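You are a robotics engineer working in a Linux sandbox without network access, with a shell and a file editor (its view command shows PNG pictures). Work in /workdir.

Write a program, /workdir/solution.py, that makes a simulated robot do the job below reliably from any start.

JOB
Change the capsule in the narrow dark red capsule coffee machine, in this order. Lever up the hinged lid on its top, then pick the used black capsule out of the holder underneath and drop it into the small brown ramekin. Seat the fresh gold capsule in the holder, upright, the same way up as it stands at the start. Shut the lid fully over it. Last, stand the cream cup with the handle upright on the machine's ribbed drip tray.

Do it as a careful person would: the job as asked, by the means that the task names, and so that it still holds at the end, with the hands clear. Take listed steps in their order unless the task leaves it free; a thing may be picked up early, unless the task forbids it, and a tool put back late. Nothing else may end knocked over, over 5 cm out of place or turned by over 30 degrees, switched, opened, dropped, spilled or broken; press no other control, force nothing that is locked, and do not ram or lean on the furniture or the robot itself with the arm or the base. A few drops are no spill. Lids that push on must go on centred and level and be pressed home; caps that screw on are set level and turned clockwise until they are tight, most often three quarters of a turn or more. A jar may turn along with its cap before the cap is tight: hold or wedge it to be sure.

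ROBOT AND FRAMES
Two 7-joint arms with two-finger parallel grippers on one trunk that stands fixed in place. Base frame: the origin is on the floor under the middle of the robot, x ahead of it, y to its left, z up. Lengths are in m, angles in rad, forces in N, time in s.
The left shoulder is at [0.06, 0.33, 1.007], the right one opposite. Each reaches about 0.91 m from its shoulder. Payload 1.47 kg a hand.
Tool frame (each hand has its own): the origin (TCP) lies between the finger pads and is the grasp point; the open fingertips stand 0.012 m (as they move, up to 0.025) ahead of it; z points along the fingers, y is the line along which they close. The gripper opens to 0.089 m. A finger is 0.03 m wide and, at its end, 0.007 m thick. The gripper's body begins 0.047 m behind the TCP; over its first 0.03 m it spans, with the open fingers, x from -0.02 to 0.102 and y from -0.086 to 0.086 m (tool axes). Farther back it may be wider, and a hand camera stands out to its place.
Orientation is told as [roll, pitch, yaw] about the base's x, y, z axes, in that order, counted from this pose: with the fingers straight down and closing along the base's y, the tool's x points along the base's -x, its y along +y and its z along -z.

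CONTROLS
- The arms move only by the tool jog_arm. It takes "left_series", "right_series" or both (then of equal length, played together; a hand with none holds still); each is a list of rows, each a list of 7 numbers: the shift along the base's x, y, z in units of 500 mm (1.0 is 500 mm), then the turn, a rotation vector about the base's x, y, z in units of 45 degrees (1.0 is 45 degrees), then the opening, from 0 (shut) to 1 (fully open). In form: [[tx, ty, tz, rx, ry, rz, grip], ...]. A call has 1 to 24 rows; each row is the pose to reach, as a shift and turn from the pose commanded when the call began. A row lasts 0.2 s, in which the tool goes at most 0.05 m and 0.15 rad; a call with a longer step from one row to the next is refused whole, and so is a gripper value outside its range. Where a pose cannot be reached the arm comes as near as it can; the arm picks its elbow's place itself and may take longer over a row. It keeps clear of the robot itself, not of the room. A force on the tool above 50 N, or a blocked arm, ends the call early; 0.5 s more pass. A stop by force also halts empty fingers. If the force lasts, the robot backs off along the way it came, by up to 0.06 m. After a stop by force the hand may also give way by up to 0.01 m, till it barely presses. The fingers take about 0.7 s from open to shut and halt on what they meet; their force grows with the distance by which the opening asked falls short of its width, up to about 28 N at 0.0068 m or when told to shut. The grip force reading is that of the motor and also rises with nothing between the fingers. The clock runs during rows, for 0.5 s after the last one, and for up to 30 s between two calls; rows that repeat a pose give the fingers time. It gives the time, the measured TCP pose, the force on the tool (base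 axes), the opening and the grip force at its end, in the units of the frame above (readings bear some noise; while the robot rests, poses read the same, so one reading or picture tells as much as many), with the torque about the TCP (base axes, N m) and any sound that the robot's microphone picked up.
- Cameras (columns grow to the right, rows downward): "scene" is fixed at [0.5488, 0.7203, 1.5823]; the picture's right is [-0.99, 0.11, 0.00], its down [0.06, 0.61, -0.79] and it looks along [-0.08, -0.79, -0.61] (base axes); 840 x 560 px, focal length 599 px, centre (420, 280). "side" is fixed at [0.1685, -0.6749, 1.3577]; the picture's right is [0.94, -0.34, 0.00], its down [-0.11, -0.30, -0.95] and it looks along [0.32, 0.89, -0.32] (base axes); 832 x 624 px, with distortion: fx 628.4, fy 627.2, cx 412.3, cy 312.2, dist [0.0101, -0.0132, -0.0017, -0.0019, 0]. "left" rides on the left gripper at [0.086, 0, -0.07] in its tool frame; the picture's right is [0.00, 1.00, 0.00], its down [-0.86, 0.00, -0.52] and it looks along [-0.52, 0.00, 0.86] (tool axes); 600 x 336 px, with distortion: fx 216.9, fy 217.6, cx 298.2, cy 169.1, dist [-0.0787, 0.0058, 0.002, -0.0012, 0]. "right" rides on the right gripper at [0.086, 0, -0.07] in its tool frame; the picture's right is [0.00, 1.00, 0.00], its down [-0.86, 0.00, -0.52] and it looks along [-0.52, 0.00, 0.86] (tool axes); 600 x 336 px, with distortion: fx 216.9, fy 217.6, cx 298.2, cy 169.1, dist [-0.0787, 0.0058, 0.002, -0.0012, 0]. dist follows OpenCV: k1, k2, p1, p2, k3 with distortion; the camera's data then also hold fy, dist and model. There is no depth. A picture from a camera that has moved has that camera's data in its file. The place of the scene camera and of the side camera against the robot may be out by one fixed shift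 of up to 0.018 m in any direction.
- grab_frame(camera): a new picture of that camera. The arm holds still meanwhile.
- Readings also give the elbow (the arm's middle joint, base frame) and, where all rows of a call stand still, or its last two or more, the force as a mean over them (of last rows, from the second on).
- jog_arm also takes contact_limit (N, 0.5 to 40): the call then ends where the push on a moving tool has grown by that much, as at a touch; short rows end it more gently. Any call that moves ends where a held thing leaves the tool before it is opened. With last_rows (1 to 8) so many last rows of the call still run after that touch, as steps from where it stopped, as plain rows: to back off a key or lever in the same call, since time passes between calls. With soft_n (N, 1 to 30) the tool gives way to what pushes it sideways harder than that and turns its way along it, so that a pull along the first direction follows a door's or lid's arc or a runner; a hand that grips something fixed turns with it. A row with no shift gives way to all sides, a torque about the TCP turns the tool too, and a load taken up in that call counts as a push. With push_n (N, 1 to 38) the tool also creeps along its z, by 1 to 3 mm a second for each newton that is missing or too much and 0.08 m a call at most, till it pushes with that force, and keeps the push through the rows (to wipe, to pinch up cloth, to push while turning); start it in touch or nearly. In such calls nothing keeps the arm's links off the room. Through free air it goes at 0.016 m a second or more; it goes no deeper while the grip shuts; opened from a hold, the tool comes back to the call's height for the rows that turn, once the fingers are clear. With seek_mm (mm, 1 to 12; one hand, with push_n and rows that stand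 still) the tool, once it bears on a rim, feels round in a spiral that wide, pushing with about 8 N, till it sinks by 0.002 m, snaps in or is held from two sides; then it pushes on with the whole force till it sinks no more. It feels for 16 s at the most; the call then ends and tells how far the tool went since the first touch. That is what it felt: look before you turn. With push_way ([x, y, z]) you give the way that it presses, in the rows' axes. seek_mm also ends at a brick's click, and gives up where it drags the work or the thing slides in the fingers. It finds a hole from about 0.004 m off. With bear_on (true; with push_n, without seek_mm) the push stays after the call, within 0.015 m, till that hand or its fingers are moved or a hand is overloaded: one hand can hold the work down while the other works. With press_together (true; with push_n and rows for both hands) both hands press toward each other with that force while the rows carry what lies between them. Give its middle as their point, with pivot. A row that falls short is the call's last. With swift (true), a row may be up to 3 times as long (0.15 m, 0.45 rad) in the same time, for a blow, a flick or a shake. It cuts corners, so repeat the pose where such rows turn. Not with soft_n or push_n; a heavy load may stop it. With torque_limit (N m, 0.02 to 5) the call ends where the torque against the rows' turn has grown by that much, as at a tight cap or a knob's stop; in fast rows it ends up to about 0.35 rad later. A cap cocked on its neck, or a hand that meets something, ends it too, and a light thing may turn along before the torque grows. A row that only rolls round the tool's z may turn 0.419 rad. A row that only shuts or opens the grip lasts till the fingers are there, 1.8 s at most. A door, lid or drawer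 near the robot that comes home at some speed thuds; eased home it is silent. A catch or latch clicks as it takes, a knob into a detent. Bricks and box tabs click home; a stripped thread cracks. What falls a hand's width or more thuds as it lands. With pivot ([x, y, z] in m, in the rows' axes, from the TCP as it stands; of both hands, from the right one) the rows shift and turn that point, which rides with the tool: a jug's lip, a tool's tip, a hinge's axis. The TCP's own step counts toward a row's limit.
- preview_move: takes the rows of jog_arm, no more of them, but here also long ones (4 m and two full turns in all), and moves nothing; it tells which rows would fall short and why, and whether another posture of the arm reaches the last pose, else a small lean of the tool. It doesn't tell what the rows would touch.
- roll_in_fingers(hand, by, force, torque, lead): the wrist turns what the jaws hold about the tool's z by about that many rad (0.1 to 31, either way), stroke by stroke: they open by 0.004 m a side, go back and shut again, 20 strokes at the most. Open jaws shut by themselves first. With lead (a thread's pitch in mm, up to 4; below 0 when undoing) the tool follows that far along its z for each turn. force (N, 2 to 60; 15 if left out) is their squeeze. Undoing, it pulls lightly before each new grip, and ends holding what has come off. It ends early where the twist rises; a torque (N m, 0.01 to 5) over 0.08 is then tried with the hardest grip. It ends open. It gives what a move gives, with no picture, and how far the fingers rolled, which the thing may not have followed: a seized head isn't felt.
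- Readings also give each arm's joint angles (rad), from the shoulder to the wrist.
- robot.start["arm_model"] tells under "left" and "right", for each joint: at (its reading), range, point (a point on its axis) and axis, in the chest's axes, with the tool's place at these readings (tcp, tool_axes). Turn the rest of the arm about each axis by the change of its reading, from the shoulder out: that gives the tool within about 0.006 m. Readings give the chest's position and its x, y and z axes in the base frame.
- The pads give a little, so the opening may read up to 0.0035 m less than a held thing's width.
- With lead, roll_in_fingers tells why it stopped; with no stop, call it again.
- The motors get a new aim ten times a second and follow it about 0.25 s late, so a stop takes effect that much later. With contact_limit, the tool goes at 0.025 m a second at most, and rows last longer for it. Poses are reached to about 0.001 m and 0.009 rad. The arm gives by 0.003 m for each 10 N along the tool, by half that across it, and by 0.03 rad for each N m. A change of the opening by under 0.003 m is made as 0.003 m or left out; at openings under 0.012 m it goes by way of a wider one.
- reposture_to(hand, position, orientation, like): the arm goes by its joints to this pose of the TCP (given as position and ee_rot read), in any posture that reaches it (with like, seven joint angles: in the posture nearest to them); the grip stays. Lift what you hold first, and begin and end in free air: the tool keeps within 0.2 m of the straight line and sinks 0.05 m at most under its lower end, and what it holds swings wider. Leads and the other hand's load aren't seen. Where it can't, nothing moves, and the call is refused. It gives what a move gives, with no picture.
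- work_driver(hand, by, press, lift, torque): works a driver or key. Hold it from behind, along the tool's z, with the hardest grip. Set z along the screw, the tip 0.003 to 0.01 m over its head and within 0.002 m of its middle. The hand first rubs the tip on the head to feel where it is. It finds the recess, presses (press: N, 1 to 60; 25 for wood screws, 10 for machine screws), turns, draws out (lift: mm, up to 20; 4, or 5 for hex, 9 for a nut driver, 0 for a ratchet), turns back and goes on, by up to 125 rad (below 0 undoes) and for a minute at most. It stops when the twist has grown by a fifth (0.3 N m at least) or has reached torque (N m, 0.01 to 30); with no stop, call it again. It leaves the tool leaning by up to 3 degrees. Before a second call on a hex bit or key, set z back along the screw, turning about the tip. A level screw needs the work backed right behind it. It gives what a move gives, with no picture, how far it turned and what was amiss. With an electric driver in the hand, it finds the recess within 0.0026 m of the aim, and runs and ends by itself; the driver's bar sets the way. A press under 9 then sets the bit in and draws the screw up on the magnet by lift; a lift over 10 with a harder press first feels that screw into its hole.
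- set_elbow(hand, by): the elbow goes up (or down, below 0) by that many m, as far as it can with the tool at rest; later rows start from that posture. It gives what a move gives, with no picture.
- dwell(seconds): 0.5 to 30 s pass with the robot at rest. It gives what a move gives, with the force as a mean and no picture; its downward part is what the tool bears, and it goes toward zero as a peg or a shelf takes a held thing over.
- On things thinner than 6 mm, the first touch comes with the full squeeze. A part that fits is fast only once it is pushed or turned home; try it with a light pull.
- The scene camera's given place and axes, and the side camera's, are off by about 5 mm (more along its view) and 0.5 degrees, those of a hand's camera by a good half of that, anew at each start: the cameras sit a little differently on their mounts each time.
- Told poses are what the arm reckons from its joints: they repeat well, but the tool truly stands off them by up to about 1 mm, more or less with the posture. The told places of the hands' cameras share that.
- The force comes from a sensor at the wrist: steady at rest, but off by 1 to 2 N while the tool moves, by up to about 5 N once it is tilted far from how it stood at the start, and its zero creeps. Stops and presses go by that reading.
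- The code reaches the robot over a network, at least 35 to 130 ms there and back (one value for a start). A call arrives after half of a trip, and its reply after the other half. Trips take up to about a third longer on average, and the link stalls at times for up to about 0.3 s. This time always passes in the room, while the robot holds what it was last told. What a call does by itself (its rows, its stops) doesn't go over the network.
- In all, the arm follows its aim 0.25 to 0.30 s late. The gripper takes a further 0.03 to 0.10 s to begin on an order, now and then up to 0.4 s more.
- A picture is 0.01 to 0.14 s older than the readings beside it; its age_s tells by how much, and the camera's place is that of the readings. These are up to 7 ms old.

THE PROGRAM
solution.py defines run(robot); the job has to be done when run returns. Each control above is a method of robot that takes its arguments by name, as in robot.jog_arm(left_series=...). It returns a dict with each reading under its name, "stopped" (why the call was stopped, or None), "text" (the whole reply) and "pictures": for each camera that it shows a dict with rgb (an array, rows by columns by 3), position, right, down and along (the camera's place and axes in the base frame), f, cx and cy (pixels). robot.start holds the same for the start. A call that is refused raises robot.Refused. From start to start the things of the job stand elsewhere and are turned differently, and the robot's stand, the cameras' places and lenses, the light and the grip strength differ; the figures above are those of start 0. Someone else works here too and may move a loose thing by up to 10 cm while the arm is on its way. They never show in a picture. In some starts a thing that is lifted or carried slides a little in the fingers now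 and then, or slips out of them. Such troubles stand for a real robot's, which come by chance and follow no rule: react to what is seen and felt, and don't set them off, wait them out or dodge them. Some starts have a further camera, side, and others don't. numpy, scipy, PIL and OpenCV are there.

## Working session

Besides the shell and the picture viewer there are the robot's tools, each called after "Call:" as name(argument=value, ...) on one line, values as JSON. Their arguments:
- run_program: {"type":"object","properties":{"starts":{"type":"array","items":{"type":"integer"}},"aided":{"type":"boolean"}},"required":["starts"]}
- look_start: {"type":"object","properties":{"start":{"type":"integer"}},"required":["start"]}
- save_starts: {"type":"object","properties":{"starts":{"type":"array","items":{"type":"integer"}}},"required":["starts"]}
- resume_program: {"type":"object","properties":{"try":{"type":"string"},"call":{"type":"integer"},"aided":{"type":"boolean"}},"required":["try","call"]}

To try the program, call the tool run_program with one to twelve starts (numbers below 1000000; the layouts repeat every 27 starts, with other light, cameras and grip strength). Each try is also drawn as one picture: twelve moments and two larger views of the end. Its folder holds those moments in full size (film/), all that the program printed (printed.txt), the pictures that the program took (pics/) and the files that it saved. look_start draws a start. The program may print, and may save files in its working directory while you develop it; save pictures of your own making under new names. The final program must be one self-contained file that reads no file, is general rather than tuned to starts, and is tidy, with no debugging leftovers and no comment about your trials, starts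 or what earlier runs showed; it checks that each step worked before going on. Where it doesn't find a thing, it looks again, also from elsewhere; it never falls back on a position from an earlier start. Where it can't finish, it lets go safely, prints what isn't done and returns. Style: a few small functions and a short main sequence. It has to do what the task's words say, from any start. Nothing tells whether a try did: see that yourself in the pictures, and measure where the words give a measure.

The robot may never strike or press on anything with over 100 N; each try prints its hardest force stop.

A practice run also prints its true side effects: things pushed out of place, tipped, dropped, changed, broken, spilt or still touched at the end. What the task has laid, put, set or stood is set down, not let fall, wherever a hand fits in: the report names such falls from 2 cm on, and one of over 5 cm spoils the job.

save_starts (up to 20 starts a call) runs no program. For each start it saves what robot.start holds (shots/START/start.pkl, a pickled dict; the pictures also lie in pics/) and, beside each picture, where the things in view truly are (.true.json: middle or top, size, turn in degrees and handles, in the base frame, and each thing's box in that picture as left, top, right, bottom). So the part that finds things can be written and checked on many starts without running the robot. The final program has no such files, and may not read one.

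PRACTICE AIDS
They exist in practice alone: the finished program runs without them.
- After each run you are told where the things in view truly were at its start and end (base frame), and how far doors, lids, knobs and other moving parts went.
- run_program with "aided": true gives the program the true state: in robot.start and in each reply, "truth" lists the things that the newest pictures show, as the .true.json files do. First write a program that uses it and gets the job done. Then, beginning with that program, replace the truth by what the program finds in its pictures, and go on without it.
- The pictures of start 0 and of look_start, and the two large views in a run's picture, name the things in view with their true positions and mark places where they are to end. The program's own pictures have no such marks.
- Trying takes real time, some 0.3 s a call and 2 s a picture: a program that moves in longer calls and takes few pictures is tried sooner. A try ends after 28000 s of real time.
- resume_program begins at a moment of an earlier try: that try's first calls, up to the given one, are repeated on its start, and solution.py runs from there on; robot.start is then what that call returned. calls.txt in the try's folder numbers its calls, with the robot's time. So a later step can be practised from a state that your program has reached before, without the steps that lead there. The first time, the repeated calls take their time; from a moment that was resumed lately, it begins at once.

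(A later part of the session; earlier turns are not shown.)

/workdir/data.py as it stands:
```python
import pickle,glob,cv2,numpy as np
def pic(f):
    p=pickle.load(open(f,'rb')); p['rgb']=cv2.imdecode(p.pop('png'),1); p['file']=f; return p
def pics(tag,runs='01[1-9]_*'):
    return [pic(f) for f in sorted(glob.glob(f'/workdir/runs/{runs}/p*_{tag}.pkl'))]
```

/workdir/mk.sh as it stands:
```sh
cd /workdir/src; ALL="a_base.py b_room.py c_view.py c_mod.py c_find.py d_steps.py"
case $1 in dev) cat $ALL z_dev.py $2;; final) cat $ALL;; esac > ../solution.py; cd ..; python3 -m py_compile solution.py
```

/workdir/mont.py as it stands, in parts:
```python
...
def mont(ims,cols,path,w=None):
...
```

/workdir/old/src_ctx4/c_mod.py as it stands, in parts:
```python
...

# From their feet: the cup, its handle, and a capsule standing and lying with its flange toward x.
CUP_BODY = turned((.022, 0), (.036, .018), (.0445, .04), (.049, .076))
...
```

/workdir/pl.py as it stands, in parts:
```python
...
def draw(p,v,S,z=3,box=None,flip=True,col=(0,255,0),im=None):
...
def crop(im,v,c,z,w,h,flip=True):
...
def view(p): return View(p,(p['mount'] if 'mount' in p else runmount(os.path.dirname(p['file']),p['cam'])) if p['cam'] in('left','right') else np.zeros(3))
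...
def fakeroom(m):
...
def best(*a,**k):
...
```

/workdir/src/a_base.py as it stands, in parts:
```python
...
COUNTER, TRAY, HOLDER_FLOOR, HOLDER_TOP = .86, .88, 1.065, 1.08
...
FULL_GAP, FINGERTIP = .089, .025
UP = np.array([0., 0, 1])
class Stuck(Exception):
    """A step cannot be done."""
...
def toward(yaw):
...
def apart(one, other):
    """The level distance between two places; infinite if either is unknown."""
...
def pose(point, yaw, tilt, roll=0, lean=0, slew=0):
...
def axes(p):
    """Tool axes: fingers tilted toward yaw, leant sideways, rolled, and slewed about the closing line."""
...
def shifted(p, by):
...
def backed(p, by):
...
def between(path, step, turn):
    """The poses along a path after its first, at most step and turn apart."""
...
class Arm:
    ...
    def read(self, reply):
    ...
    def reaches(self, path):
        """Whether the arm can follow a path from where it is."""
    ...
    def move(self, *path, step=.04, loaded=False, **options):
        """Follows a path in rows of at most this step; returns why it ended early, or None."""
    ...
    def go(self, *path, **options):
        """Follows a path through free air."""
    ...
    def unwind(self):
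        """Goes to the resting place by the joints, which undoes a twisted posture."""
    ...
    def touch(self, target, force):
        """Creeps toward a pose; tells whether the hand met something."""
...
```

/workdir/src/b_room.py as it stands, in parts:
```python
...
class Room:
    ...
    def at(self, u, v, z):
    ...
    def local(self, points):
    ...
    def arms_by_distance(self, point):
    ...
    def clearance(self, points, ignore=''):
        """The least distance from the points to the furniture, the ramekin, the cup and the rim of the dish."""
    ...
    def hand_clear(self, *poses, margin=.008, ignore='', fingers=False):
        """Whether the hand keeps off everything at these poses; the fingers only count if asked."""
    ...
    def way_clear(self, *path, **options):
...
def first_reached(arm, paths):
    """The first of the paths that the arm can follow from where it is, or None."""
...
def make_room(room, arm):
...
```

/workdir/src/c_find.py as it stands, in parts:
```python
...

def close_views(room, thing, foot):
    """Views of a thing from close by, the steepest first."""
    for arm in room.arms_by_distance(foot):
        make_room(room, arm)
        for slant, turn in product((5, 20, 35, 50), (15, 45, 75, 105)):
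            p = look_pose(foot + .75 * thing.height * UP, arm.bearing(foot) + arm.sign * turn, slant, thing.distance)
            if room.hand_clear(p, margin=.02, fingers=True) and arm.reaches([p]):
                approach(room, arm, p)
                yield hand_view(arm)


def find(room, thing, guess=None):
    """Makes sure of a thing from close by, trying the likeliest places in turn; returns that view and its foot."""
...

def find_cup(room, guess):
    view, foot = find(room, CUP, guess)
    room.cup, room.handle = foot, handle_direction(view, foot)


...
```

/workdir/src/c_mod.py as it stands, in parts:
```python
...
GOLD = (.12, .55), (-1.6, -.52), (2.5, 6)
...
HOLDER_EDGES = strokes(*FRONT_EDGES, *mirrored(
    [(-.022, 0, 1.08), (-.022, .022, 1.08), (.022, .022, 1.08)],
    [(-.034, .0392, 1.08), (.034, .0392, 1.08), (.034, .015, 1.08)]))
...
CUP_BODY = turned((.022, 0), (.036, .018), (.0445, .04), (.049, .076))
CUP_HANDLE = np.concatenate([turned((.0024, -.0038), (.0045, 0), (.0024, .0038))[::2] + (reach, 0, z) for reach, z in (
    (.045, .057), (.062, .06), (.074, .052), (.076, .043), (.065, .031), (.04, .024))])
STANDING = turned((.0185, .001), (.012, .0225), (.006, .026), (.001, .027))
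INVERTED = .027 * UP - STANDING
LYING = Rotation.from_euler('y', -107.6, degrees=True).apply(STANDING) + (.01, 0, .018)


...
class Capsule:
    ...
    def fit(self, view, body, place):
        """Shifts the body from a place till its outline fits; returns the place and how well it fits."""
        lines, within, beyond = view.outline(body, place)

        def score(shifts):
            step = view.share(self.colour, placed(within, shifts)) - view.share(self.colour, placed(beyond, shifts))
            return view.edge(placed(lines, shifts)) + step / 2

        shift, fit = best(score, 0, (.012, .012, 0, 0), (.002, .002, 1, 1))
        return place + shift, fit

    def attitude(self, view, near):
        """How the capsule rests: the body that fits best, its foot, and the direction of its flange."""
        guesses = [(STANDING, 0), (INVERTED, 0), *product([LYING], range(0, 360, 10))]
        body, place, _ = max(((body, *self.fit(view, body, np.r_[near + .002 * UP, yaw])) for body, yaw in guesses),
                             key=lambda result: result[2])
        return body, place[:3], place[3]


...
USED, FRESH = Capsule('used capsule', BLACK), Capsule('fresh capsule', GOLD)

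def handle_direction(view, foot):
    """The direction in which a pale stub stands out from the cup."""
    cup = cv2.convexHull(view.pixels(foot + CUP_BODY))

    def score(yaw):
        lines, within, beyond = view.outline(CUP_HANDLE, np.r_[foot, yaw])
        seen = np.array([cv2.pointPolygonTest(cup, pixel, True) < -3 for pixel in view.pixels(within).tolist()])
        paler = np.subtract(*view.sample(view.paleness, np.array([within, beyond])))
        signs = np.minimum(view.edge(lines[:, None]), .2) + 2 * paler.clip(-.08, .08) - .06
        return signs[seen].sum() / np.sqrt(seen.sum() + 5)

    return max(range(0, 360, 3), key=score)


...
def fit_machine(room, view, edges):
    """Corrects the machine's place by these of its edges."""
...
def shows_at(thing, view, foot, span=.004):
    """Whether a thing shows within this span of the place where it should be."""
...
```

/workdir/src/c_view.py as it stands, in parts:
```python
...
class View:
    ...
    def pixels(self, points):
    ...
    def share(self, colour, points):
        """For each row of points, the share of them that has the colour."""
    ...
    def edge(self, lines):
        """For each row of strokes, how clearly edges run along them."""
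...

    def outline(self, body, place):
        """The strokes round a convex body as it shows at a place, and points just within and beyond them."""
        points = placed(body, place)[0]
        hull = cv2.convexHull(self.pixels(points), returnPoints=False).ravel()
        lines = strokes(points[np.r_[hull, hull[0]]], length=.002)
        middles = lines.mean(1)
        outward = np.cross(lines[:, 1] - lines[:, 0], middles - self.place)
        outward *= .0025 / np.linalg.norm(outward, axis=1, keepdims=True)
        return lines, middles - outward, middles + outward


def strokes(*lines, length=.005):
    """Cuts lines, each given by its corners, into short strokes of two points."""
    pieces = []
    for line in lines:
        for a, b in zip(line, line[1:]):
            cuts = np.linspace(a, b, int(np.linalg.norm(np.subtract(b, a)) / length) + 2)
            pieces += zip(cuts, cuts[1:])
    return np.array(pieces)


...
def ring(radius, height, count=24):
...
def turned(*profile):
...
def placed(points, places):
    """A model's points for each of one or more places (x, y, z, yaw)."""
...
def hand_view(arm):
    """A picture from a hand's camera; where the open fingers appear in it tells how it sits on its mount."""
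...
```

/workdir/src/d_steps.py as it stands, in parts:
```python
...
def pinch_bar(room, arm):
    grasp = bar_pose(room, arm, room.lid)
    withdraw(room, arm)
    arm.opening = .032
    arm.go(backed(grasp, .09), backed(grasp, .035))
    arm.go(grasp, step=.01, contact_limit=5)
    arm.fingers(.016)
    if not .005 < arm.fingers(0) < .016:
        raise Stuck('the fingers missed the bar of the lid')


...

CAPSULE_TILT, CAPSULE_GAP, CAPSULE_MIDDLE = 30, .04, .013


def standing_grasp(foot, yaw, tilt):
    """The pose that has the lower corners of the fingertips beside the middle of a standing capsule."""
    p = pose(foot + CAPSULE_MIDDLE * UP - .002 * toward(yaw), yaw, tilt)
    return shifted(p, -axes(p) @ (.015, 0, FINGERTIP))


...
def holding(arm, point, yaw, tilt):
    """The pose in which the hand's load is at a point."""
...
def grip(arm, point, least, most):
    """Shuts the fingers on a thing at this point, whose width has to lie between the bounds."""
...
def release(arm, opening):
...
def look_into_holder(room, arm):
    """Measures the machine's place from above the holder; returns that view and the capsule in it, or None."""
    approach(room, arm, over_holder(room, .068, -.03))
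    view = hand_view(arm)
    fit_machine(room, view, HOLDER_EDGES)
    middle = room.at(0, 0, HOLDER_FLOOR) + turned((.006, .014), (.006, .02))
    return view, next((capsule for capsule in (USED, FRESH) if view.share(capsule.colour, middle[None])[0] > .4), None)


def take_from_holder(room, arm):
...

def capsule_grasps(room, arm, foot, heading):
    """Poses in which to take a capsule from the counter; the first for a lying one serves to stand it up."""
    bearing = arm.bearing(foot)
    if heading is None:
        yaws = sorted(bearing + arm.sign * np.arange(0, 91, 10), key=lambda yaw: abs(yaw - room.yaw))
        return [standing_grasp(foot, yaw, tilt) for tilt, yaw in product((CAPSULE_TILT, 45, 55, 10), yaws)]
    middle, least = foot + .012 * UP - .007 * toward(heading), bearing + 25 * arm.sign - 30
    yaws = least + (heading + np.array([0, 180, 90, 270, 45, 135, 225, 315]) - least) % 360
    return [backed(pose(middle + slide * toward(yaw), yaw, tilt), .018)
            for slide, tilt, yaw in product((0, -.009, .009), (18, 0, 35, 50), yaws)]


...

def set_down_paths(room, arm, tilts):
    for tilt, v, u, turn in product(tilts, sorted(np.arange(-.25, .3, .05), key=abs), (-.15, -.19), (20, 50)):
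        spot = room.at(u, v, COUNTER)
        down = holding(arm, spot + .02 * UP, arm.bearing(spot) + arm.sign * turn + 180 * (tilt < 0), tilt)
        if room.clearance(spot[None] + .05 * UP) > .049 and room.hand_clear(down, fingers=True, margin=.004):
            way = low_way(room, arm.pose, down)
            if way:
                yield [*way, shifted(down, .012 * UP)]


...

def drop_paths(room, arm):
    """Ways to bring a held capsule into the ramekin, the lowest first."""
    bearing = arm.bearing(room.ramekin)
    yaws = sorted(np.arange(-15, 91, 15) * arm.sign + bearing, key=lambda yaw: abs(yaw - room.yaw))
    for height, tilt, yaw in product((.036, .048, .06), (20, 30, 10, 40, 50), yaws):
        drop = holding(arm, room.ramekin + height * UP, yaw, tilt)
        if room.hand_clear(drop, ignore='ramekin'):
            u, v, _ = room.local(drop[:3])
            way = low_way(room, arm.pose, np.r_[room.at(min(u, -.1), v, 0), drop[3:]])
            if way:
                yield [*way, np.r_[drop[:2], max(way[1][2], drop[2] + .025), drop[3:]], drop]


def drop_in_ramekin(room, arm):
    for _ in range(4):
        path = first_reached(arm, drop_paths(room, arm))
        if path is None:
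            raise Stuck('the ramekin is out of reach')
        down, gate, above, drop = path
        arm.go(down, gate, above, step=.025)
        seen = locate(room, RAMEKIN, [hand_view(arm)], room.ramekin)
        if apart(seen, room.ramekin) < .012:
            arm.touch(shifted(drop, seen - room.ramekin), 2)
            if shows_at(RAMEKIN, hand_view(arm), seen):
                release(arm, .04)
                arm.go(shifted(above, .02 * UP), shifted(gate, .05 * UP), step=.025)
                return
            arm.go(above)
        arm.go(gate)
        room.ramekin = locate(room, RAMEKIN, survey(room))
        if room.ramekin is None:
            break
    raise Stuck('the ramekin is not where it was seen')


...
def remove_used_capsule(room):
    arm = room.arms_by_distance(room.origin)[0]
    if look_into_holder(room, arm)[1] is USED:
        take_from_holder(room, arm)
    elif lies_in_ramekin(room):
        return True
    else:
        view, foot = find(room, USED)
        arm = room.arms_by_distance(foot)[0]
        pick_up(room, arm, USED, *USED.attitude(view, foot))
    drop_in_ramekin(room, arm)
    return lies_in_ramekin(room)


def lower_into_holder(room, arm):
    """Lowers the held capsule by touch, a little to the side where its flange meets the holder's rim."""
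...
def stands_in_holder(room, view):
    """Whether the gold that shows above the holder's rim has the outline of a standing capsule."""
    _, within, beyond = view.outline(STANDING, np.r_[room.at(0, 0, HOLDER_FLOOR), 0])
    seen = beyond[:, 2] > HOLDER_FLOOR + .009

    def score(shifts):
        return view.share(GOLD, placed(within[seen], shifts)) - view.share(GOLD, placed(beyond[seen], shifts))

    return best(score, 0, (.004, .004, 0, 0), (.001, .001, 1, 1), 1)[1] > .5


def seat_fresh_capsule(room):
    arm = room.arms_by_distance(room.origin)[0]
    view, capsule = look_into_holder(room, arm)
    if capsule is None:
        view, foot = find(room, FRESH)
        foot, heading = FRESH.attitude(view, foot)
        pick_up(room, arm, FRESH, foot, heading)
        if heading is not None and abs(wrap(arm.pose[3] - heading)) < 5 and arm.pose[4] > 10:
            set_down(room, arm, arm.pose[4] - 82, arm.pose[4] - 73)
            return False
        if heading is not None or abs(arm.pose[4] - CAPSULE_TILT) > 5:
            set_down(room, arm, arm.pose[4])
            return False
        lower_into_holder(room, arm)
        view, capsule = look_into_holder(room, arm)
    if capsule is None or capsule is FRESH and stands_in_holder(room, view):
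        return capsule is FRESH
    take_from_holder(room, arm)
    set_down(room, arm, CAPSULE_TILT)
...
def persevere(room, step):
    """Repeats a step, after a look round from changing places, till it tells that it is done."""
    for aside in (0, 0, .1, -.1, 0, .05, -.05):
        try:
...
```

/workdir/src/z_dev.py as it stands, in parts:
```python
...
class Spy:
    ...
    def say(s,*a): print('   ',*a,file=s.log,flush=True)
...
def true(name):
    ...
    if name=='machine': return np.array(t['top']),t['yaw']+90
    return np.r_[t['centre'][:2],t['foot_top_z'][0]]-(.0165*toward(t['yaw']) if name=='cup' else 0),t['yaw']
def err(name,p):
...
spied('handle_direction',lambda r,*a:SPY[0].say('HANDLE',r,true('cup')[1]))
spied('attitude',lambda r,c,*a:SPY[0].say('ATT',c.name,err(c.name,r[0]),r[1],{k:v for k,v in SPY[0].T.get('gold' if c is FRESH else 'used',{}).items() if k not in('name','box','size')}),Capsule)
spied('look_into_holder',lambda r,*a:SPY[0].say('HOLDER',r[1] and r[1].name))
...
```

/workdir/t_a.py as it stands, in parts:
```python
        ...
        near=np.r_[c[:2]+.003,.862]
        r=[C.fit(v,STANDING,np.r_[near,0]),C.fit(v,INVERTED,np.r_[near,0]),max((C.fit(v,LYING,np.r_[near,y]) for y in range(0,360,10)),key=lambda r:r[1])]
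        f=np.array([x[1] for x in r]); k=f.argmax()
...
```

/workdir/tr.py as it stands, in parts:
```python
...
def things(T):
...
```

```bash
cd /workdir && python3 - <<'E'
def sub(f,a,b):
    s=open('src/'+f).read(); assert s.count(a)==1,(f,a,s.count(a)); open('src/'+f,'w').write(s.replace(a,b))
s=open('src/c_view.py').read()
a=s.index('    def outline('); b=s.index('\n\ndef strokes(')
s=s[:a]+'''    def outline(self, part, place, cover):
        """The strokes round a convex part at a place, where they show beside another; points just within and beyond."""
        points, cover = placed(part, place)[0], cv2.convexHull(self.pixels(placed(cover, place)[0]))
        hull = cv2.convexHull(self.pixels(points), returnPoints=False).ravel()
        lines = strokes(points[np.r_[hull, hull[0]]], length=.002)
        lines = lines[[cv2.pointPolygonTest(cover, pixel, False) < 0 for pixel in self.pixels(lines.mean(1)).tolist()]]
        middles = lines.mean(1)
        outward = np.cross(lines[:, 1] - lines[:, 0], middles - self.place)
        outward *= .0025 / np.linalg.norm(outward, axis=1, keepdims=True)
        return lines, middles - outward, middles + outward

    def capsule_outline(self, body, place):
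        flange, cone = body
        return map(np.concatenate, zip(self.outline(flange, place, cone), self.outline(cone, place, flange)))
'''+s[b:]
open('src/c_view.py','w').write(s)
sub('c_mod.py','''STANDING = turned((.0185, .001), (.012, .0225), (.006, .026), (.001, .027))
INVERTED = .027 * UP - STANDING
LYING = Rotation.from_euler('y', -107.6, degrees=True).apply(STANDING) + (.01, 0, .018)
''','''STANDING = turned((.0185, 0), (.0185, .0015)), turned((.0148, .001), (.012, .0225), (.006, .026), (.001, .027))
INVERTED = [.027 * UP - part for part in STANDING]
LYING = [Rotation.from_euler('y', -107.6, degrees=True).apply(part) + (.01, 0, .018) for part in STANDING]
''')
sub('c_mod.py','view.outline(body, place)','view.capsule_outline(body, place)')
sub('c_mod.py','''    cup = cv2.convexHull(view.pixels(foot + CUP_BODY))

    def score(yaw):
        lines, within, beyond = view.outline(CUP_HANDLE, np.r_[foot, yaw])
        seen = np.array([cv2.pointPolygonTest(cup, pixel, True) < -3 for pixel in view.pixels(within).tolist()])
''','''    cup = cv2.convexHull(view.pixels(foot + CUP_BODY))

    def score(yaw):
        lines, within, beyond = view.outline(CUP_HANDLE, np.r_[foot, yaw], CUP_BODY)
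        seen = np.array([cv2.pointPolygonTest(cup, pixel, True) < -3 for pixel in view.pixels(within).tolist()])
''')
E
python3 t_a.py | awk 'NR%3==0 || /used|gold 108|pick_up|013/'
```

```text
015_start0/p52_find_left gold 0 slant 5 0.18 [0.82 0.35 0.47] S [0.5 1.5]
015_start0/p74_find_left gold 0 slant 5 0.18 [0.81 0.33 0.47] S [1. 1.]
015_start16/p27_find_right gold 0 slant 36 0.19 [0.97 0.47 0.74] S [-0.5  1. ]
015_start16/p55_find_right gold 0 slant 36 0.19 [0.97 0.49 0.76] S [-0.5  0. ]
015_start7/p25_find_left gold 0 slant 7 0.17 [0.89 0.39 0.5 ] S [-0.5  0. ]
015_start7/p47_find_left gold 0 slant 6 0.18 [0.92 0.36 0.5 ] S [-1.  0.]
016_start0/p19_find_left gold 0 slant 5 0.17 [0.79 0.38 0.5 ] S [0.5 1.5]
016_start16/p21_find_right used 109 slant 32 0.18 [0.47 0.35 0.77] L [1.  1.5]
016_start16/p30_find_right gold 0 slant 6 0.18 [1.01 0.47 0.54] S [0. 0.]
016_start23/p18_find_right used 180 slant 19 0.17 [1.02 1.01 0.76] S [8.5 1.5]
016_start23/p25_find_right used 180 slant 19 0.17 [0.98 1.03 0.78] I [ 0.5 -0.5]
016_start23/p32_find_right used 180 slant 19 0.17 [0.99 1.04 0.76] I [0.  0.5]
016_start5/p19_find_left gold 0 slant 4 0.17 [0.99 0.42 0.55] S [1.  0.5]
016_start5/p25_find_left gold 108 slant 4 0.18 [0.35 0.26 0.6 ] L [2.  0.5]
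016_start5/p30_find_left gold 108 slant 4 0.18 [0.36 0.26 0.59] L [2.5 0. ]
016_start5/p35_find_left gold 108 slant 4 0.18 [0.36 0.25 0.55] L [2.5 0. ]
016_start5/p40_find_left gold 108 slant 4 0.18 [0.35 0.27 0.55] L [3. 0.]
016_start5/p45_find_left gold 108 slant 4 0.18 [0.36 0.28 0.59] L [3. 0.]
016_start5/p50_find_left gold 108 slant 4 0.18 [0.35 0.25 0.54] L [2.5 0.5]
016_start0/p20_pick_up_left gold 0 slant 57 0.13 [0.52 0.27 0.41] S [8.  0.5]
016_start12/p20_pick_up_left gold 0 slant 55 0.13 [0.53 0.26 0.41] S [11.  1.]
016_start16/p22_pick_up_right used 109 slant 52 0.15 [0.62 0.74 0.87] L [-1.5 -1. ]
016_start16/p31_pick_up_right gold 0 slant 66 0.19 [0.86 0.48 0.44] S [ 4.5 -4. ]
016_start16/p37_pick_up_right gold 0 slant 56 0.14 [0.91 0.38 0.51] S [ 3.5 -3. ]
016_start23/p19_pick_up_right used 180 slant 53 0.12 [0.45 0.74 0.58] I [ 0.  -0.5]
016_start23/p26_pick_up_right used 180 slant 53 0.12 [0.47 0.73 0.58] I [0. 0.]
016_start23/p33_pick_up_right used 180 slant 54 0.12 [0.45 0.71 0.56] I [-0.5  1. ]
016_start23/p42_pick_up_left gold 0 slant 59 0.13 [0.51 0.28 0.4 ] S [10.  0.]
016_start5/p20_pick_up_left gold 0 slant 56 0.13 [0.61 0.25 0.4 ] S [ 6.5 -0.5]
016_start8/p21_pick_up_left gold 0 slant 55 0.12 [0.59 0.26 0.4 ] S [7. 0.]
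014_start11/p04_goldv_open_left gold 0 slant 9 0.18 [0.94 0.44 0.51] S [1. 0.]
013_start13/p10_gold_left gold 0 slant 50 0.19 [0.65 0.28 0.41] S [ 4. -1.]
013_start13/p11_gold_left gold 0 slant 58 0.13 [0.55 0.28 0.41] S [ 6.5 -0.5]
013_start15/p10_gold_left gold 0 slant 50 0.18 [0.68 0.32 0.44] S [ 6.  -0.5]
013_start15/p11_gold_left gold 0 slant 57 0.13 [0.57 0.26 0.41] S [8.5 0. ]
013_start16/p10_gold_right gold 0 slant 50 0.19 [0.68 0.33 0.44] S [ 2. -3.]
```

```bash
cd /workdir && cat > t_b.py <<'E'
from pl import *
P=pics('find_*','01[56]*')
for p in P[::2]:
    v=view(p)
    for key,C in(('used',USED),('gold',FRESH)):
        t=p['T'].get(key)
        if not t or t['tilt'] not in(0,180): continue
        c=np.array(t['centre']); d=c-v.place; dist=np.linalg.norm(d)
        if c[2]>.9 or dist>.23 or -d[2]/dist<.9 or apart(c,np.array(p['T']['ramekin']['centre']))<.04: continue
        z=t['foot_top_z'][t['tilt']>0]
        def sc(g): return np.array([v.edge(placed(strokes(ring(x[2],0,48)),[x[0],x[1],z,0]))[0] for x in g])
        r,s=best(sc,np.r_[c[:2],.018],(.003,.003,.003),(.001,.001,.001),3)
        print(p['file'][14:-4],key,t['tilt'],t['size'],(r-np.r_[c[:2],0])*1000,round(s,2),p['mount']*1000)
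E
python3 t_b.py
```

```text
015_start0/p36_find_left gold 0 [0.037, 0.035, 0.027] [ 0.5   1.25 18.  ] 0.47 [-0.5  -0.25  3.25]
015_start0/p52_find_left gold 0 [0.037, 0.035, 0.027] [ 0.75  1.75 17.75] 0.44 [-1.   -0.25  2.5 ]
015_start0/p82_find_left gold 0 [0.037, 0.035, 0.027] [ 1.25  1.75 17.75] 0.44 [-0.5  -0.75  3.  ]
015_start16/p19_find_right gold 0 [0.037, 0.035, 0.027] [ 0.25 -0.25 18.25] 0.56 [ 0.5  3.  -3.5]
015_start7/p25_find_left gold 0 [0.037, 0.035, 0.027] [-0.75  0.   18.  ] 0.49 [ 0.   -2.    2.75]
015_start7/p39_find_left gold 0 [0.037, 0.035, 0.027] [-0.75  0.75 18.  ] 0.52 [ 0.   -1.75  2.  ]
015_start7/p55_find_left gold 0 [0.037, 0.035, 0.027] [-0.75  0.   18.  ] 0.51 [-0.25 -1.5   2.  ]
016_start16/p36_find_right gold 0 [0.037, 0.035, 0.027] [ 0.   -0.75 18.5 ] 0.52 [ 0.    2.25 -2.75]
016_start23/p17_find_right used 180 [0.037, 0.035, 0.027] [-4.5 -4.5 13.5] 0.0 [0.   0.25 6.5 ]
016_start23/p24_find_right used 180 [0.037, 0.035, 0.027] [-4.5 -4.5 13.5] 0.0 [0.25 0.5  6.25]
016_start23/p31_find_right used 180 [0.037, 0.035, 0.027] [-4.5 -4.5 13.5] 0.0 [0.   1.5  5.25]
016_start8/p20_find_left gold 0 [0.037, 0.035, 0.027] [ 0.25  0.   18.25] 0.51 [-2.    2.5  11.25]
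```

```bash
cd /workdir && cp old/src_ctx4/c_view.py old/src_ctx4/c_mod.py src/ && cat > ed.py <<'E'
def sub(f,a,b):
    s=open('/workdir/src/'+f).read(); assert s.count(a)==1,(f,a,s.count(a)); open('/workdir/src/'+f,'w').write(s.replace(a,b))
def fn(f,name,new):
    """replace a top-level function (or indented method when name starts with 4 blanks)"""
    import re
    s=open('/workdir/src/'+f).read(); ind=name[:len(name)-len(name.lstrip())]
    a=s.index('\n'+ind+'def '+name.strip()+'(')+1
    m=re.search(r'\n\n(?= {0,%d}\S)'%len(ind) if ind else r'\n\n\n|\n*\Z',s[a:]) if not ind else re.search(r'\n\n(?= {4}\S|\n)|\n*\Z',s[a:])
    b=a+m.start()
    if new: s=s[:a]+new.strip('\n')+s[b:]
    else: s=s[:a]+s[b:].lstrip('\n')
    open('/workdir/src/'+f,'w').write(s)
E
python3 - <<'E'
from ed import *
sub('c_view.py','''        return lines, middles - outward, middles + outward
''','''        return lines, middles - outward, middles + outward

    def beside(self, points, body, margin=0):
        """Which of the points show beside a convex body, by a margin in pixels."""
        hull = cv2.convexHull(self.pixels(body))
        return np.array([cv2.pointPolygonTest(hull, pixel, True) < -margin for pixel in self.pixels(points).tolist()])
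''')
sub('c_mod.py','''# From their feet: the cup, its handle, and a capsule standing and lying with its flange toward x.''','''# From their feet: the cup, its handle, and a capsule's flange and cone; a lying one has its flange toward x.''')
sub('c_mod.py','''STANDING = turned((.0185, .001), (.012, .0225), (.006, .026), (.001, .027))
LYING = Rotation.from_euler('y', -107.6, degrees=True).apply(STANDING) + (.01, 0, .018)
''','''STANDING = turned((.018, 0), (.018, .0015)), turned((.0148, .001), (.012, .0225), (.006, .026), (.001, .027))
INVERTED = [.027 * UP - part for part in STANDING]
LYING = [Rotation.from_euler('y', -107.6, degrees=True).apply(part) + (.01, 0, .018) for part in STANDING]
''')
fn('c_mod.py','    fit','''
    def fit(self, views, body, place):
        """Shifts the body from a place till its outline fits; returns the place and how well it fits."""
        outlines = [capsule_outline(view, body, place) for view in views]

        def score(shifts):
            return sum(2 * view.edge(placed(lines, shifts)) + view.share(self.colour, placed(within, shifts))
                       - view.share(self.colour, placed(beyond, shifts))
                       for view, (lines, within, beyond) in zip(views, outlines))

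        shift, fit = best(score, 0, (.012, .012, 0, 0), (.002, .002, 1, 1))
        return place + shift, fit
''')
fn('c_mod.py','    attitude','''
    def attitude(self, views, near):
        """How the capsule rests: the body that fits best, its foot, and the direction of its flange."""
        guesses = [(STANDING, 0), (INVERTED, 0), *product([LYING], range(0, 360, 10))]
        body, place, _ = max(((body, *self.fit(views, body, np.r_[near + .002 * UP, yaw])) for body, yaw in guesses),
                             key=lambda result: result[2])
        return body, place[:3], place[3]
''')
sub('c_mod.py','''def handle_direction(view, foot):''','''def capsule_outline(view, body, place):
    """The outlines of the flange and the cone, each where it shows beside the other."""
    outlines = []
    for part, other in (body, body[::-1]):
        lines, within, beyond = view.outline(part, place)
        seen = view.beside(lines.mean(1), placed(other, place)[0])
        outlines.append((lines[seen], within[seen], beyond[seen]))
    return [np.concatenate(pair) for pair in zip(*outlines)]


def handle_direction(view, foot):''')
sub('c_mod.py','''    cup = cv2.convexHull(view.pixels(foot + CUP_BODY))

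''','')
sub('c_mod.py','''np.array([cv2.pointPolygonTest(cup, pixel, True) < -3 for pixel in view.pixels(within).tolist()])''','view.beside(within, foot + CUP_BODY, 3)')
E
sed -i 's/C.fit(v,/C.fit([v],/g' t_a.py; python3 t_a.py | awk 'NR%5==0 || /used|gold 108/'
cat > t_u.py <<'E'
from pl import *
def upright(room,view):
    _, within, beyond = capsule_outline(view, STANDING, np.r_[room.at(0, 0, HOLDER_FLOOR), 0]); k = beyond[:, 2] > HOLDER_FLOOR + .009
    return best(lambda s:view.share(GOLD,placed(within[k],s))-view.share(GOLD,placed(beyond[k],s)),0,(.004,.004,0,0),(.001,.001,1,1),1),k.sum()
ims=[]
for p in pics('seated_*','013*')+pics('look_into_holder_*'):
    o=things(p['T']); v=view(p); r=fakeroom(o['machine']); fit_machine(r,v,HOLDER_EDGES)
    if o['gold'][2]>1:
        (s,a),n=upright(r,v); c=r.at(0,0,HOLDER_FLOOR); im=draw(p,v,capsule_outline(v, STANDING, np.r_[c, 0])[0]); ims.append(crop(im,v,c,3,300,300)); r.origin=r.origin+.008*UP; print(p['file'][14:-4],n,(s[:2]*1000).tolist(),round(a,2),round(upright(r,v)[0][1],2))
mont(ims[::2][:8],4,'v/a.png')
E
python3 t_u.py
```

```text
015_start0/p66_find_left gold 0 slant 35 0.18 [1.7  0.85 1.33] S [0.5 0. ]
015_start16/p39_find_right gold 0 slant 36 0.19 [2.   1.03 1.59] S [-0.5  0. ]
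015_start7/p25_find_left gold 0 slant 7 0.17 [1.78 0.84 1.04] S [-1.  0.]
015_start7/p63_find_left gold 0 slant 7 0.18 [1.92 0.79 1.  ] S [-0.5 -0.5]
016_start16/p21_find_right used 109 slant 32 0.18 [0.98 0.75 1.64] L [1.  1.5]
016_start16/p36_find_right gold 0 slant 21 0.18 [1.96 1.17 1.26] S [ 0.  -0.5]
016_start23/p18_find_right used 180 slant 19 0.17 [1.81 2.3  1.59] I [ 1.  -0.5]
016_start23/p25_find_right used 180 slant 19 0.17 [1.75 2.33 1.6 ] I [ 0.5 -0.5]
016_start23/p32_find_right used 180 slant 19 0.17 [1.74 2.34 1.57] I [0.  0.5]
016_start5/p19_find_left gold 0 slant 4 0.17 [1.94 0.91 1.14] S [1.5 0. ]
016_start5/p25_find_left gold 108 slant 4 0.18 [0.75 0.57 1.28] L [2.5 0. ]
016_start5/p30_find_left gold 108 slant 4 0.18 [0.78 0.59 1.26] L [2.5 0. ]
016_start5/p35_find_left gold 108 slant 4 0.18 [0.75 0.55 1.16] L [2.5 0. ]
016_start5/p40_find_left gold 108 slant 4 0.18 [0.74 0.59 1.17] L [3. 0.]
016_start5/p45_find_left gold 108 slant 4 0.18 [0.75 0.62 1.27] L [ 3.  -0.5]
016_start5/p50_find_left gold 108 slant 4 0.18 [0.73 0.58 1.18] L [2.5 0. ]
016_start16/p22_pick_up_right used 109 slant 52 0.15 [1.28 1.67 1.93] L [-1.  -0.5]
016_start23/p19_pick_up_right used 180 slant 53 0.12 [0.91 1.63 1.13] I [ 0.  -0.5]
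016_start23/p26_pick_up_right used 180 slant 53 0.12 [0.94 1.6  1.14] I [-0.5  0. ]
016_start23/p33_pick_up_right used 180 slant 54 0.12 [0.92 1.55 1.08] I [-0.5  1. ]
014_start10/p04_goldv_open_left gold 0 slant 10 0.18 [1.89 0.97 1.08] S [ 0.5 -0.5]
013_start15/p10_gold_left gold 0 slant 50 0.18 [1.34 0.67 0.9 ] S [5.5 0. ]
013_start13/p13_seated_left 36 [1.0, 1.0] 0.91 0.25
013_start15/p13_seated_left 36 [1.0, 0.0] 0.86 0.22
013_start16/p13_seated_right 36 [0.0, -1.0] 0.95 0.3
013_start19/p13_seated_left 36 [3.0, 1.0] 0.87 0.25
013_start22/p13_seated_left 36 [-1.0, 0.0] 0.91 0.19
013_start25/p13_seated_left 37 [1.0, -2.0] 0.97 0.25
013_start3/p13_seated_left 36 [3.0, 0.0] 0.92 0.3
013_start4/p13_seated_left 36 [1.0, -2.0] 0.94 0.23
013_start7/p13_seated_left 36 [2.0, 2.0] 0.83 0.25
015_start0/p39_look_into_holder_left 36 [3.0, -1.0] 0.9 0.32
015_start0/p47_look_into_holder_left 36 [1.0, -1.0] 0.89 0.23
015_start0/p55_look_into_holder_left 36 [1.0, -1.0] 0.88 0.19
015_start0/p69_look_into_holder_left 36 [1.0, -1.0] 0.93 0.21
015_start0/p77_look_into_holder_left 36 [0.0, -1.0] 0.89 0.19
015_start0/p85_look_into_holder_left 36 [2.0, 0.0] 0.85 0.23
015_start16/p22_look_into_holder_right 36 [1.0, -2.0] 0.91 0.37
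015_start16/p30_look_into_holder_right 36 [1.0, -1.0] 0.91 0.38
015_start16/p34_look_into_holder_right 36 [-1.0, -4.0] 0.89 0.32
015_start16/p42_look_into_holder_right 36 [1.0, -1.0] 0.9 0.31
015_start16/p50_look_into_holder_right 36 [-1.0, -1.0] 0.93 0.26
015_start16/p58_look_into_holder_right 36 [2.0, -1.0] 0.9 0.31
015_start16/p66_look_into_holder_right 36 [2.0, -1.0] 0.88 0.38
015_start7/p28_look_into_holder_left 36 [1.0, 1.0] 0.83 0.25
015_start7/p42_look_into_holder_left 36 [2.0, -1.0] 0.86 0.23
015_start7/p50_look_into_holder_left 36 [2.0, 0.0] 0.82 0.2
015_start7/p58_look_into_holder_left 36 [3.0, -1.0] 0.85 0.27
015_start7/p66_look_into_holder_left 36 [2.0, 0.0] 0.79 0.22
016_start0/p22_look_into_holder_left 36 [2.0, 0.0] 0.92 0.24
016_start12/p22_look_into_holder_left 36 [3.0, 1.0] 0.89 0.37
016_start16/p39_look_into_holder_right 36 [1.0, -1.0] 0.92 0.31
016_start23/p44_look_into_holder_left 36 [2.0, -2.0] 0.86 0.22
016_start8/p23_look_into_holder_left 36 [0.0, 0.0] 0.87 0.23
```

View /workdir/v/a.png

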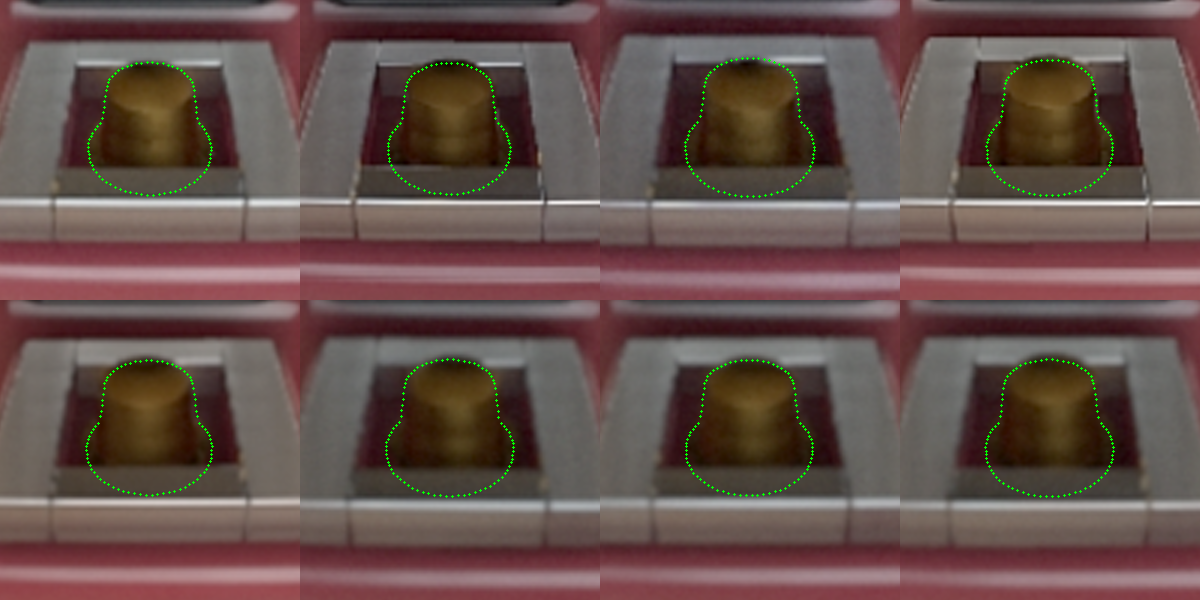

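```bash
cd /workdir && python3 - <<'E'
from ed import *
fn('b_room.py','withdraw','''
def gate_to(room, p):
    """A pose in front of the machine, raised if there is room, with a clear way to this one."""
    u, v, z = room.local(p[:3])
    gates = [np.r_[room.at(min(u, -.15), v, max(z, height)), p[3:]] for height in (1.06, 1., 0)]
    return next((gate for gate in gates if room.way_clear(p, gate, margin=.004)), gates[-1])


def withdraw(room, arm):
    """Brings a hand that is free of the work to its resting place."""
    if np.linalg.norm(arm.pose[:3] - arm.rest[:3]) < .01:
        return
    if room.origin is not None:
        arm.move(gate_to(room, arm.pose))
    if arm.reaches([arm.rest]):
        arm.move(arm.rest)
    else:
        arm.move(np.r_[arm.rest[:2] + .3 * (arm.pose[:2] - arm.rest[:2]), max(arm.pose[2], 1.15), arm.pose[3:]])
    if np.abs(arm.joints - arm.rest_joints).max() > .8 or np.linalg.norm(arm.place - arm.rest[:3]) > .01:
        arm.unwind()
''')
fn('b_room.py','approach','''
def approach(room, arm, goal, opening=FULL_GAP):
    """Takes an empty hand to a pose, by way of its resting place if it cannot go there directly."""
    make_room(room, arm)
    if not (room.way_clear(arm.pose, goal) and arm.reaches([goal])):
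        withdraw(room, arm)
    arm.opening = opening
    if not room.way_clear(arm.pose, goal):
        arm.go(gate_to(room, goal))
    arm.go(goal)
''')
sub('c_find.py','''def close_views(room, thing, foot):
    """Views of a thing from close by, the steepest first."""''','''def close_views(room, thing, foot, slants=(5, 20, 35, 50)):
    """Views of a thing from close by."""''')
sub('c_find.py','product((5, 20, 35, 50), (15','product(slants, (15')
sub('c_find.py','''def find_cup(''','''def examine(room, capsule):
    """How a capsule rests on the counter, as seen from above and at a slant."""
    view, foot = find(room, capsule)
    return capsule.attitude([view, *islice(close_views(room, capsule, foot, (30, 42, 55)), 1)], foot)


def find_cup(''')
D='d_steps.py'
sub(D,'''CAPSULE_TILT, CAPSULE_GAP, CAPSULE_MIDDLE = 30, .04, .013
''','''CAPSULE_TILT, CAPSULE_GAP, CAPSULE_MIDDLE = 30, .04, .013
LOW_CORNERS = np.array([.015, 0, FINGERTIP])
''')
sub(D,'-axes(p) @ (.015, 0, FINGERTIP))','-axes(p) @ LOW_CORNERS)')
fn(D,'capsule_grasps','''
def capsule_grasps(room, arm, body, foot, heading):
    """Poses in which to take a capsule from the counter; the first for a lying one serves to stand it up."""
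    bearing = arm.bearing(foot)
    if body is not LYING:
        yaws = sorted(bearing + arm.sign * np.arange(0, 91, 10), key=lambda yaw: abs(yaw - room.yaw))
        return [standing_grasp(foot, yaw, tilt) for tilt, yaw in product((CAPSULE_TILT, 45, 55, 10), yaws)]
    middle, least = foot + .012 * UP - .007 * toward(heading), bearing + 25 * arm.sign - 30
    yaws = least + (heading + np.array([0, 180, 90, 270, 45, 135, 225, 315]) - least) % 360
    return [backed(pose(middle + slide * toward(yaw), yaw, tilt), .018)
            for slide, tilt, yaw in product((0, -.009, .009), (18, 0, 35, 50), yaws)]
''')
fn(D,'pick_up','''
def way_to_capsule(room, arms, *attitude):
    """The first of the arms that can get at a capsule, and its path."""
    for arm in arms:
        make_room(room, arm)
        grasps = (p for p in capsule_grasps(room, arm, *attitude) if room.hand_clear(p, margin=.004, fingers=True))
        paths = ([backed(shifted(p, .04 * UP), .04), shifted(p, .025 * UP), p] for p in grasps)
        path = first_reached(arm, (path for path in paths if room.way_clear(*path)))
        if path:
            return arm, path
    raise Stuck('the capsule is out of reach')


def pick_up(room, arms, capsule, body, foot, heading):
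    """Takes a capsule from the counter; returns the arm that holds it."""
    arm, (near, above, grasp) = way_to_capsule(room, arms, body, foot, heading)
    approach(room, arm, near, CAPSULE_GAP if body is STANDING else .05)
    arm.go(above)
    if not shows_at(capsule, hand_view(arm), foot):
        raise Stuck(f'the {capsule.name} has been moved')
    if arm.touch(shifted(grasp, -.006 * UP if body is LYING else -.001 * UP), 2):
        if arm.place[2] > grasp[2] + .01:
            raise Stuck(f'something is in the way of the {capsule.name}')
        arm.go(shifted(arm.pose, .002 * UP))
    grip(arm, foot + CAPSULE_MIDDLE * UP, .012, .042)
    arm.go(shifted(arm.pose, .015 * UP), step=.015)
    return arm
''')
fn(D,'low_way','''
def low_way(room, *poses):
    """The poses, brought to the lowest height at which a held capsule touches nothing on the way through them."""
    for height in np.arange(.93, 1.06, .008):
        stops = [np.r_[p[:2], height, p[3:]] for p in poses]
        way = between([stops[0], *stops], .03, 15)
        if room.hand_clear(*way, margin=.012) and room.clearance(np.array(way)[:, :3] - .02 * UP) > .03:
            return stops
    return None
''')
fn(D,'set_down_paths','''
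def set_down_paths(room, arm, tilts, turn):
    for tilt, v, u, yaw in product(tilts, sorted(np.arange(-.25, .3, .05), key=abs), (-.15, -.19), (20, 50)):
        spot = room.at(u, v, COUNTER)
        down = holding(arm, spot + .02 * UP, arm.bearing(spot) + arm.sign * yaw + turn, tilt)
        if room.clearance(spot[None] + .05 * UP) > .049 and room.hand_clear(down, fingers=True, margin=.004):
            way = low_way(room, arm.pose, down)
            if way:
                yield [*way, shifted(down, .012 * UP)]
''')
fn(D,'set_down','''
def set_down(room, arm, tilts, turn=0):
    """Puts a held capsule down at a free spot in front of the machine, with the hand turned by so much."""
    path = first_reached(arm, set_down_paths(room, arm, tilts, turn))
    if path is None:
        raise Stuck('no place to put the capsule down')
    arm.go(*path, step=.025)
    arm.touch(shifted(arm.pose, -.03 * UP), 2)
    release(arm, .05)
    arm.go(backed(shifted(arm.pose, .01 * UP), .06), step=.015)
''')
fn(D,'drop_paths','''
def drop_paths(room, arm):
    """Ways to bring a held capsule into the ramekin, with the fingertips hardly below its rim."""
    bearing = arm.bearing(room.ramekin)
    yaws = sorted(np.arange(-15, 91, 15) * arm.sign + bearing, key=lambda yaw: abs(yaw - room.yaw))
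    for height, tilt, yaw in product((.036, .048), (30, 20, 40, 50), yaws):
        p = pose(room.ramekin + height * UP, yaw, tilt)
        drop = shifted(p, -axes(p) @ LOW_CORNERS - axes(p) @ (arm.load - LOW_CORNERS) * [.5, .5, 0])
        if room.hand_clear(drop, ignore='ramekin'):
            u, v, _ = room.local(drop[:3])
            way = low_way(room, arm.pose, np.r_[room.at(min(u, -.1), v, 0), drop[3:]], drop)
            if way:
                yield [*way, drop]
''')
sub(D,'release(arm, .04)\n','release(arm, max(CAPSULE_GAP, arm.gap + .008))\n')
sub(D,'''        view, foot = find(room, USED)
        arm = room.arms_by_distance(foot)[0]
        pick_up(room, arm, USED, *USED.attitude(view, foot))
''','''        body, foot, heading = examine(room, USED)
        arm = pick_up(room, room.arms_by_distance(foot), USED, body, foot, heading)
''')
sub(D,'view.outline(STANDING, np.r_[room.at(0, 0, HOLDER_FLOOR), 0])','capsule_outline(view, STANDING, np.r_[room.at(0, 0, HOLDER_FLOOR), 0])')
sub(D,'(.001, .001, 1, 1), 1)[1] > .5','(.001, .001, 1, 1), 1)[1] > .6')
fn(D,'seat_fresh_capsule','''
def fetch_fresh_capsule(room, arms):
    """Tells whether the first arm holds the capsule as the holder needs it; else it is put down more handily."""
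    body, foot, heading = examine(room, FRESH)
    arm = pick_up(room, arms, FRESH, body, foot, heading)
    yaw, tilt = arm.pose[3:5]
    turn = (yaw - heading + 60) % 360 - 60 if body is LYING else 0
    if body is STANDING and arm is arms[0] and abs(tilt - CAPSULE_TILT) < 5:
        return True
    if body is INVERTED or body is LYING and abs(turn) < 5 and tilt > 10:
        set_down(room, arm, (tilt - 82, tilt - 73), 180)
    else:
        set_down(room, arm, [tilt], turn)
    return False


def seat_fresh_capsule(room):
    arms = room.arms_by_distance(room.origin)
    view, capsule = look_into_holder(room, arms[0])
    if capsule is None and fetch_fresh_capsule(room, arms):
        lower_into_holder(room, arms[0])
        view, capsule = look_into_holder(room, arms[0])
    if capsule is None or capsule is FRESH and stands_in_holder(room, view):
        return capsule is FRESH
    take_from_holder(room, arms[0])
    set_down(room, arms[0], [CAPSULE_TILT])
    return False
''')
sub(D,'(0, 0, .1, -.1, 0, .05, -.05)','(0, 0, .1, -.1, 0, .05, -.05, 0, .1, -.1)')
sub('z_dev.py',"SPY[0].say('ATT',c.name,err(c.name,r[0]),r[1],","SPY[0].say('ATT',c.name,'S' if r[0] is STANDING else 'L' if r[0] is LYING else 'I',err(c.name,r[1]),r[2],")
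E
sh mk.sh dev; sed -n 84,135p runs/016_start5/log.txt | cut -c1-210
```

```text
    AFAR err [ 1.5 -1. ] 0.0
    LOC dish 3 err [5.  1.7] 0.48
    LOC cup 3 err [5.8 4.4] 0.44
    LOC ramekin 3 err [ 1.4 -0.3] 0.64
82 139.2 jog l look_into_holder<seat_fresh_capsule [0.7046 0.0913 1.1755] F [ 0.6 -0.1  0.4] o 0 g 0.0887 q [ 0.6  0.4 -0.3  1.1 -0.   1.2 -2.8]   
83 pic 18 left look_into_holder<seat_fresh_capsule 
    FIT holder err [ 0.5 -1. ] -0.4 0.37
    HOLDER None
    LOC fresh capsule 3 err [ 1.4 -0.9] 1.26
85 141.9 jog l withdraw<find [0.5875 0.0916 1.1736] F [0.4 0.  0.6] o 0 g 0.0887 q [ 0.8  0.  -0.3  1.6 -0.3  1.1 -2.6]   
87 144.4 jog l withdraw<find [0.3296 0.2799 1.2491] F [-0.3 -0.7 -0.2] o 0 g 0.0887 q [ 0.8 -0.5 -0.3  1.6 -0.2  2.  -2.5]   
88 147.8 jog l find<seat_fresh_capsule [0.584  0.2786 0.9614] F [-0.4  0.1 -0.5] o 0 g 0.0887 q [ 0.5  0.3 -0.6  1.7  0.4  1.3 -2.2]   
89 pic 19 left find<seat_fresh_capsule 
    LOC fresh capsule 1 err [0.5 2.2] 1.0
    ATT fresh capsule err [1.  0.2] None {'centre': [0.56, 0.235, 0.877], 'yaw': 180.0, 'tilt': 0, 'foot_top_z': [0.864, 0.891]}
91 153.2 jog l pick_up<seat_fresh_capsule [0.5591 0.2356 0.9283] F [0.3 0.1 0.4] o 0 g 0.0403 q [ 0.8 -0.1 -0.6  2.4 -0.5  0.3 -2.6]   
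92 pic 20 left pick_up<seat_fresh_capsule 
    SHOWS fresh capsule True 0.94
93 155.3 jog l touch<pick_up [0.5589 0.2352 0.9027] F [0.2 0.  0.5] o 0 g 0.0403 q [ 0.8 -0.  -0.6  2.5 -0.5  0.2 -2.6]   
94 156.5 jog l fingers<grip [0.5589 0.2351 0.9028] F [ 0.2 -0.1  0.7] o 0 g 0.0275 q [ 0.8 -0.  -0.6  2.5 -0.5  0.2 -2.6]   gold[0.56,0.235,0.878]/0/180.0
95 157.6 jog l pick_up<seat_fresh_capsule [0.5588 0.2353 0.9173] F [0.3 0.1 0.4] o 0 g 0.0275 q [ 0.8 -0.1 -0.6  2.5 -0.5  0.2 -2.6]   gold[0.56,0.235,0.892]/0/180.0
96 159.3 jog l lower_into_holder<seat_fresh_capsule [0.6237 0.1196 0.9302] F [ 0.3 -0.2  0.4] o 0 g 0.0 q [ 0.8  0.2 -0.5  2.1 -0.2  0.4 -2.5] STOP 6 (left hand): the held thing left the tool  gold[0.613,0.11,0
    STUCK the left arm was stopped on its way (stopped in row 6 (left hand): the held thing left the tool; the commanded pose is now the measured one)
97 160.9 jog l let_go [0.5935 0.1197 0.982 ] F [0.4 0.2 0.8] o 0 g 0.0 q [ 0.9  0.1 -0.5  2.1 -0.4  0.5 -2.5]   gold[0.614,0.112,0.872]/108/-82.0
98 162.0 jog l withdraw<let_go [0.5865 0.1198 1.0601] F [0.3 0.  0.3] o 0 g 0.0 q [ 0.9 -0.  -0.5  2.  -0.3  0.7 -2.5]   
100 164.5 jog l withdraw<let_go [0.3302 0.2796 1.25  ] F [ 0.  -0.2 -0.7] o 0 g 0.0 q [ 0.9 -0.5 -0.4  1.6 -0.2  2.  -2.4]   
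101 165.9 jog l survey<look_round [0.3304 0.2797 1.25  ] F [-0.2 -0.1 -0.1] o 1 g 0.0887 q [ 0.9 -0.5 -0.4  1.6 -0.2  2.  -2.4]   
102 pic 21 left survey<look_round 
103 pic 22 right survey<look_round 
104 pic 23 scene survey<look_round 
    AFAR err [ 1.5 -1. ] 0.0
    LOC dish 3 err [3.5 0.9] 0.49
    LOC cup 3 err [1.4 0.8] 0.42
    LOC ramekin 3 err [2.2 0.3] 0.64
106 175.6 jog l look_into_holder<seat_fresh_capsule [0.7053 0.0898 1.1748] F [0.4 0.7 0.3] o 0 g 0.0887 q [ 0.8  0.5 -0.5  1.1  0.1  1.2 -2.8]   
107 pic 24 left look_into_holder<seat_fresh_capsule 
    FIT holder err [ 0.5 -1. ] -0.4 0.36
    HOLDER None
    LOC fresh capsule 3 err [4.6 0.8] 1.36
109 178.3 jog l withdraw<find [0.5876 0.0907 1.1743] F [0.2 0.1 0.6] o 1 g 0.0887 q [ 1.   0.  -0.5  1.6 -0.3  1.1 -2.6]   
111 180.8 jog l withdraw<find [0.3307 0.2799 1.2491] F [-0.1 -0.5 -0.4] o 0 g 0.0887 q [ 0.9 -0.6 -0.4  1.6 -0.2  2.  -2.4]   
112 183.8 jog l find<seat_fresh_capsule [0.6257 0.1645 0.9608] F [-0.9  1.   0.5] o 1 g 0.0887 q [ 0.7  0.5 -0.6  1.5  0.6  1.3 -1.8]   
113 pic 25 left find<seat_fresh_capsule 
    LOC fresh capsule 1 err [0.7 1.8] 0.91
    ATT fresh capsule err [2.7 1.3] 10.0 {'centre': [0.614, 0.112, 0.872], 'yaw': -82.0, 'tilt': 108, 'foot_top_z': [0.851, 0.893]}
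    STUCK the fresh capsule is out of reach
114 185.9 jog l withdraw<let_go [0.5875 0.1636 1.0606] F [-0.7  0.3  0.2] o 0 g 0.0887 q [ 0.7  0.3 -0.7  1.5  0.4  1.4 -1.6]   
116 189.0 jog l withdraw<let_go [0.3301 0.2794 1.2488] F [ 0.  -0.2 -0.3] o 0 g 0.0887 q [ 1.  -0.6 -0.4  1.6 -0.2  2.  -2.4]   
117 190.2 jog l survey<look_round [0.3313 0.3799 1.2491] F [-0.2 -0.4  0. ] o 0 g 0.0887 q [ 1.  -0.7 -0.5  1.6 -0.4  2.1 -2.6]   
118 191.4 jog r survey<look_round [ 0.3301 -0.1798  1.2501] F [ 0.  -0.4  0.2] o 0 g 0.0887 q [-0.1 -0.4  0.4  1.6  0.2  2.  -2.6]   
119 pic 26 left survey<look_round 
120 pic 27 right survey<look_round 
```

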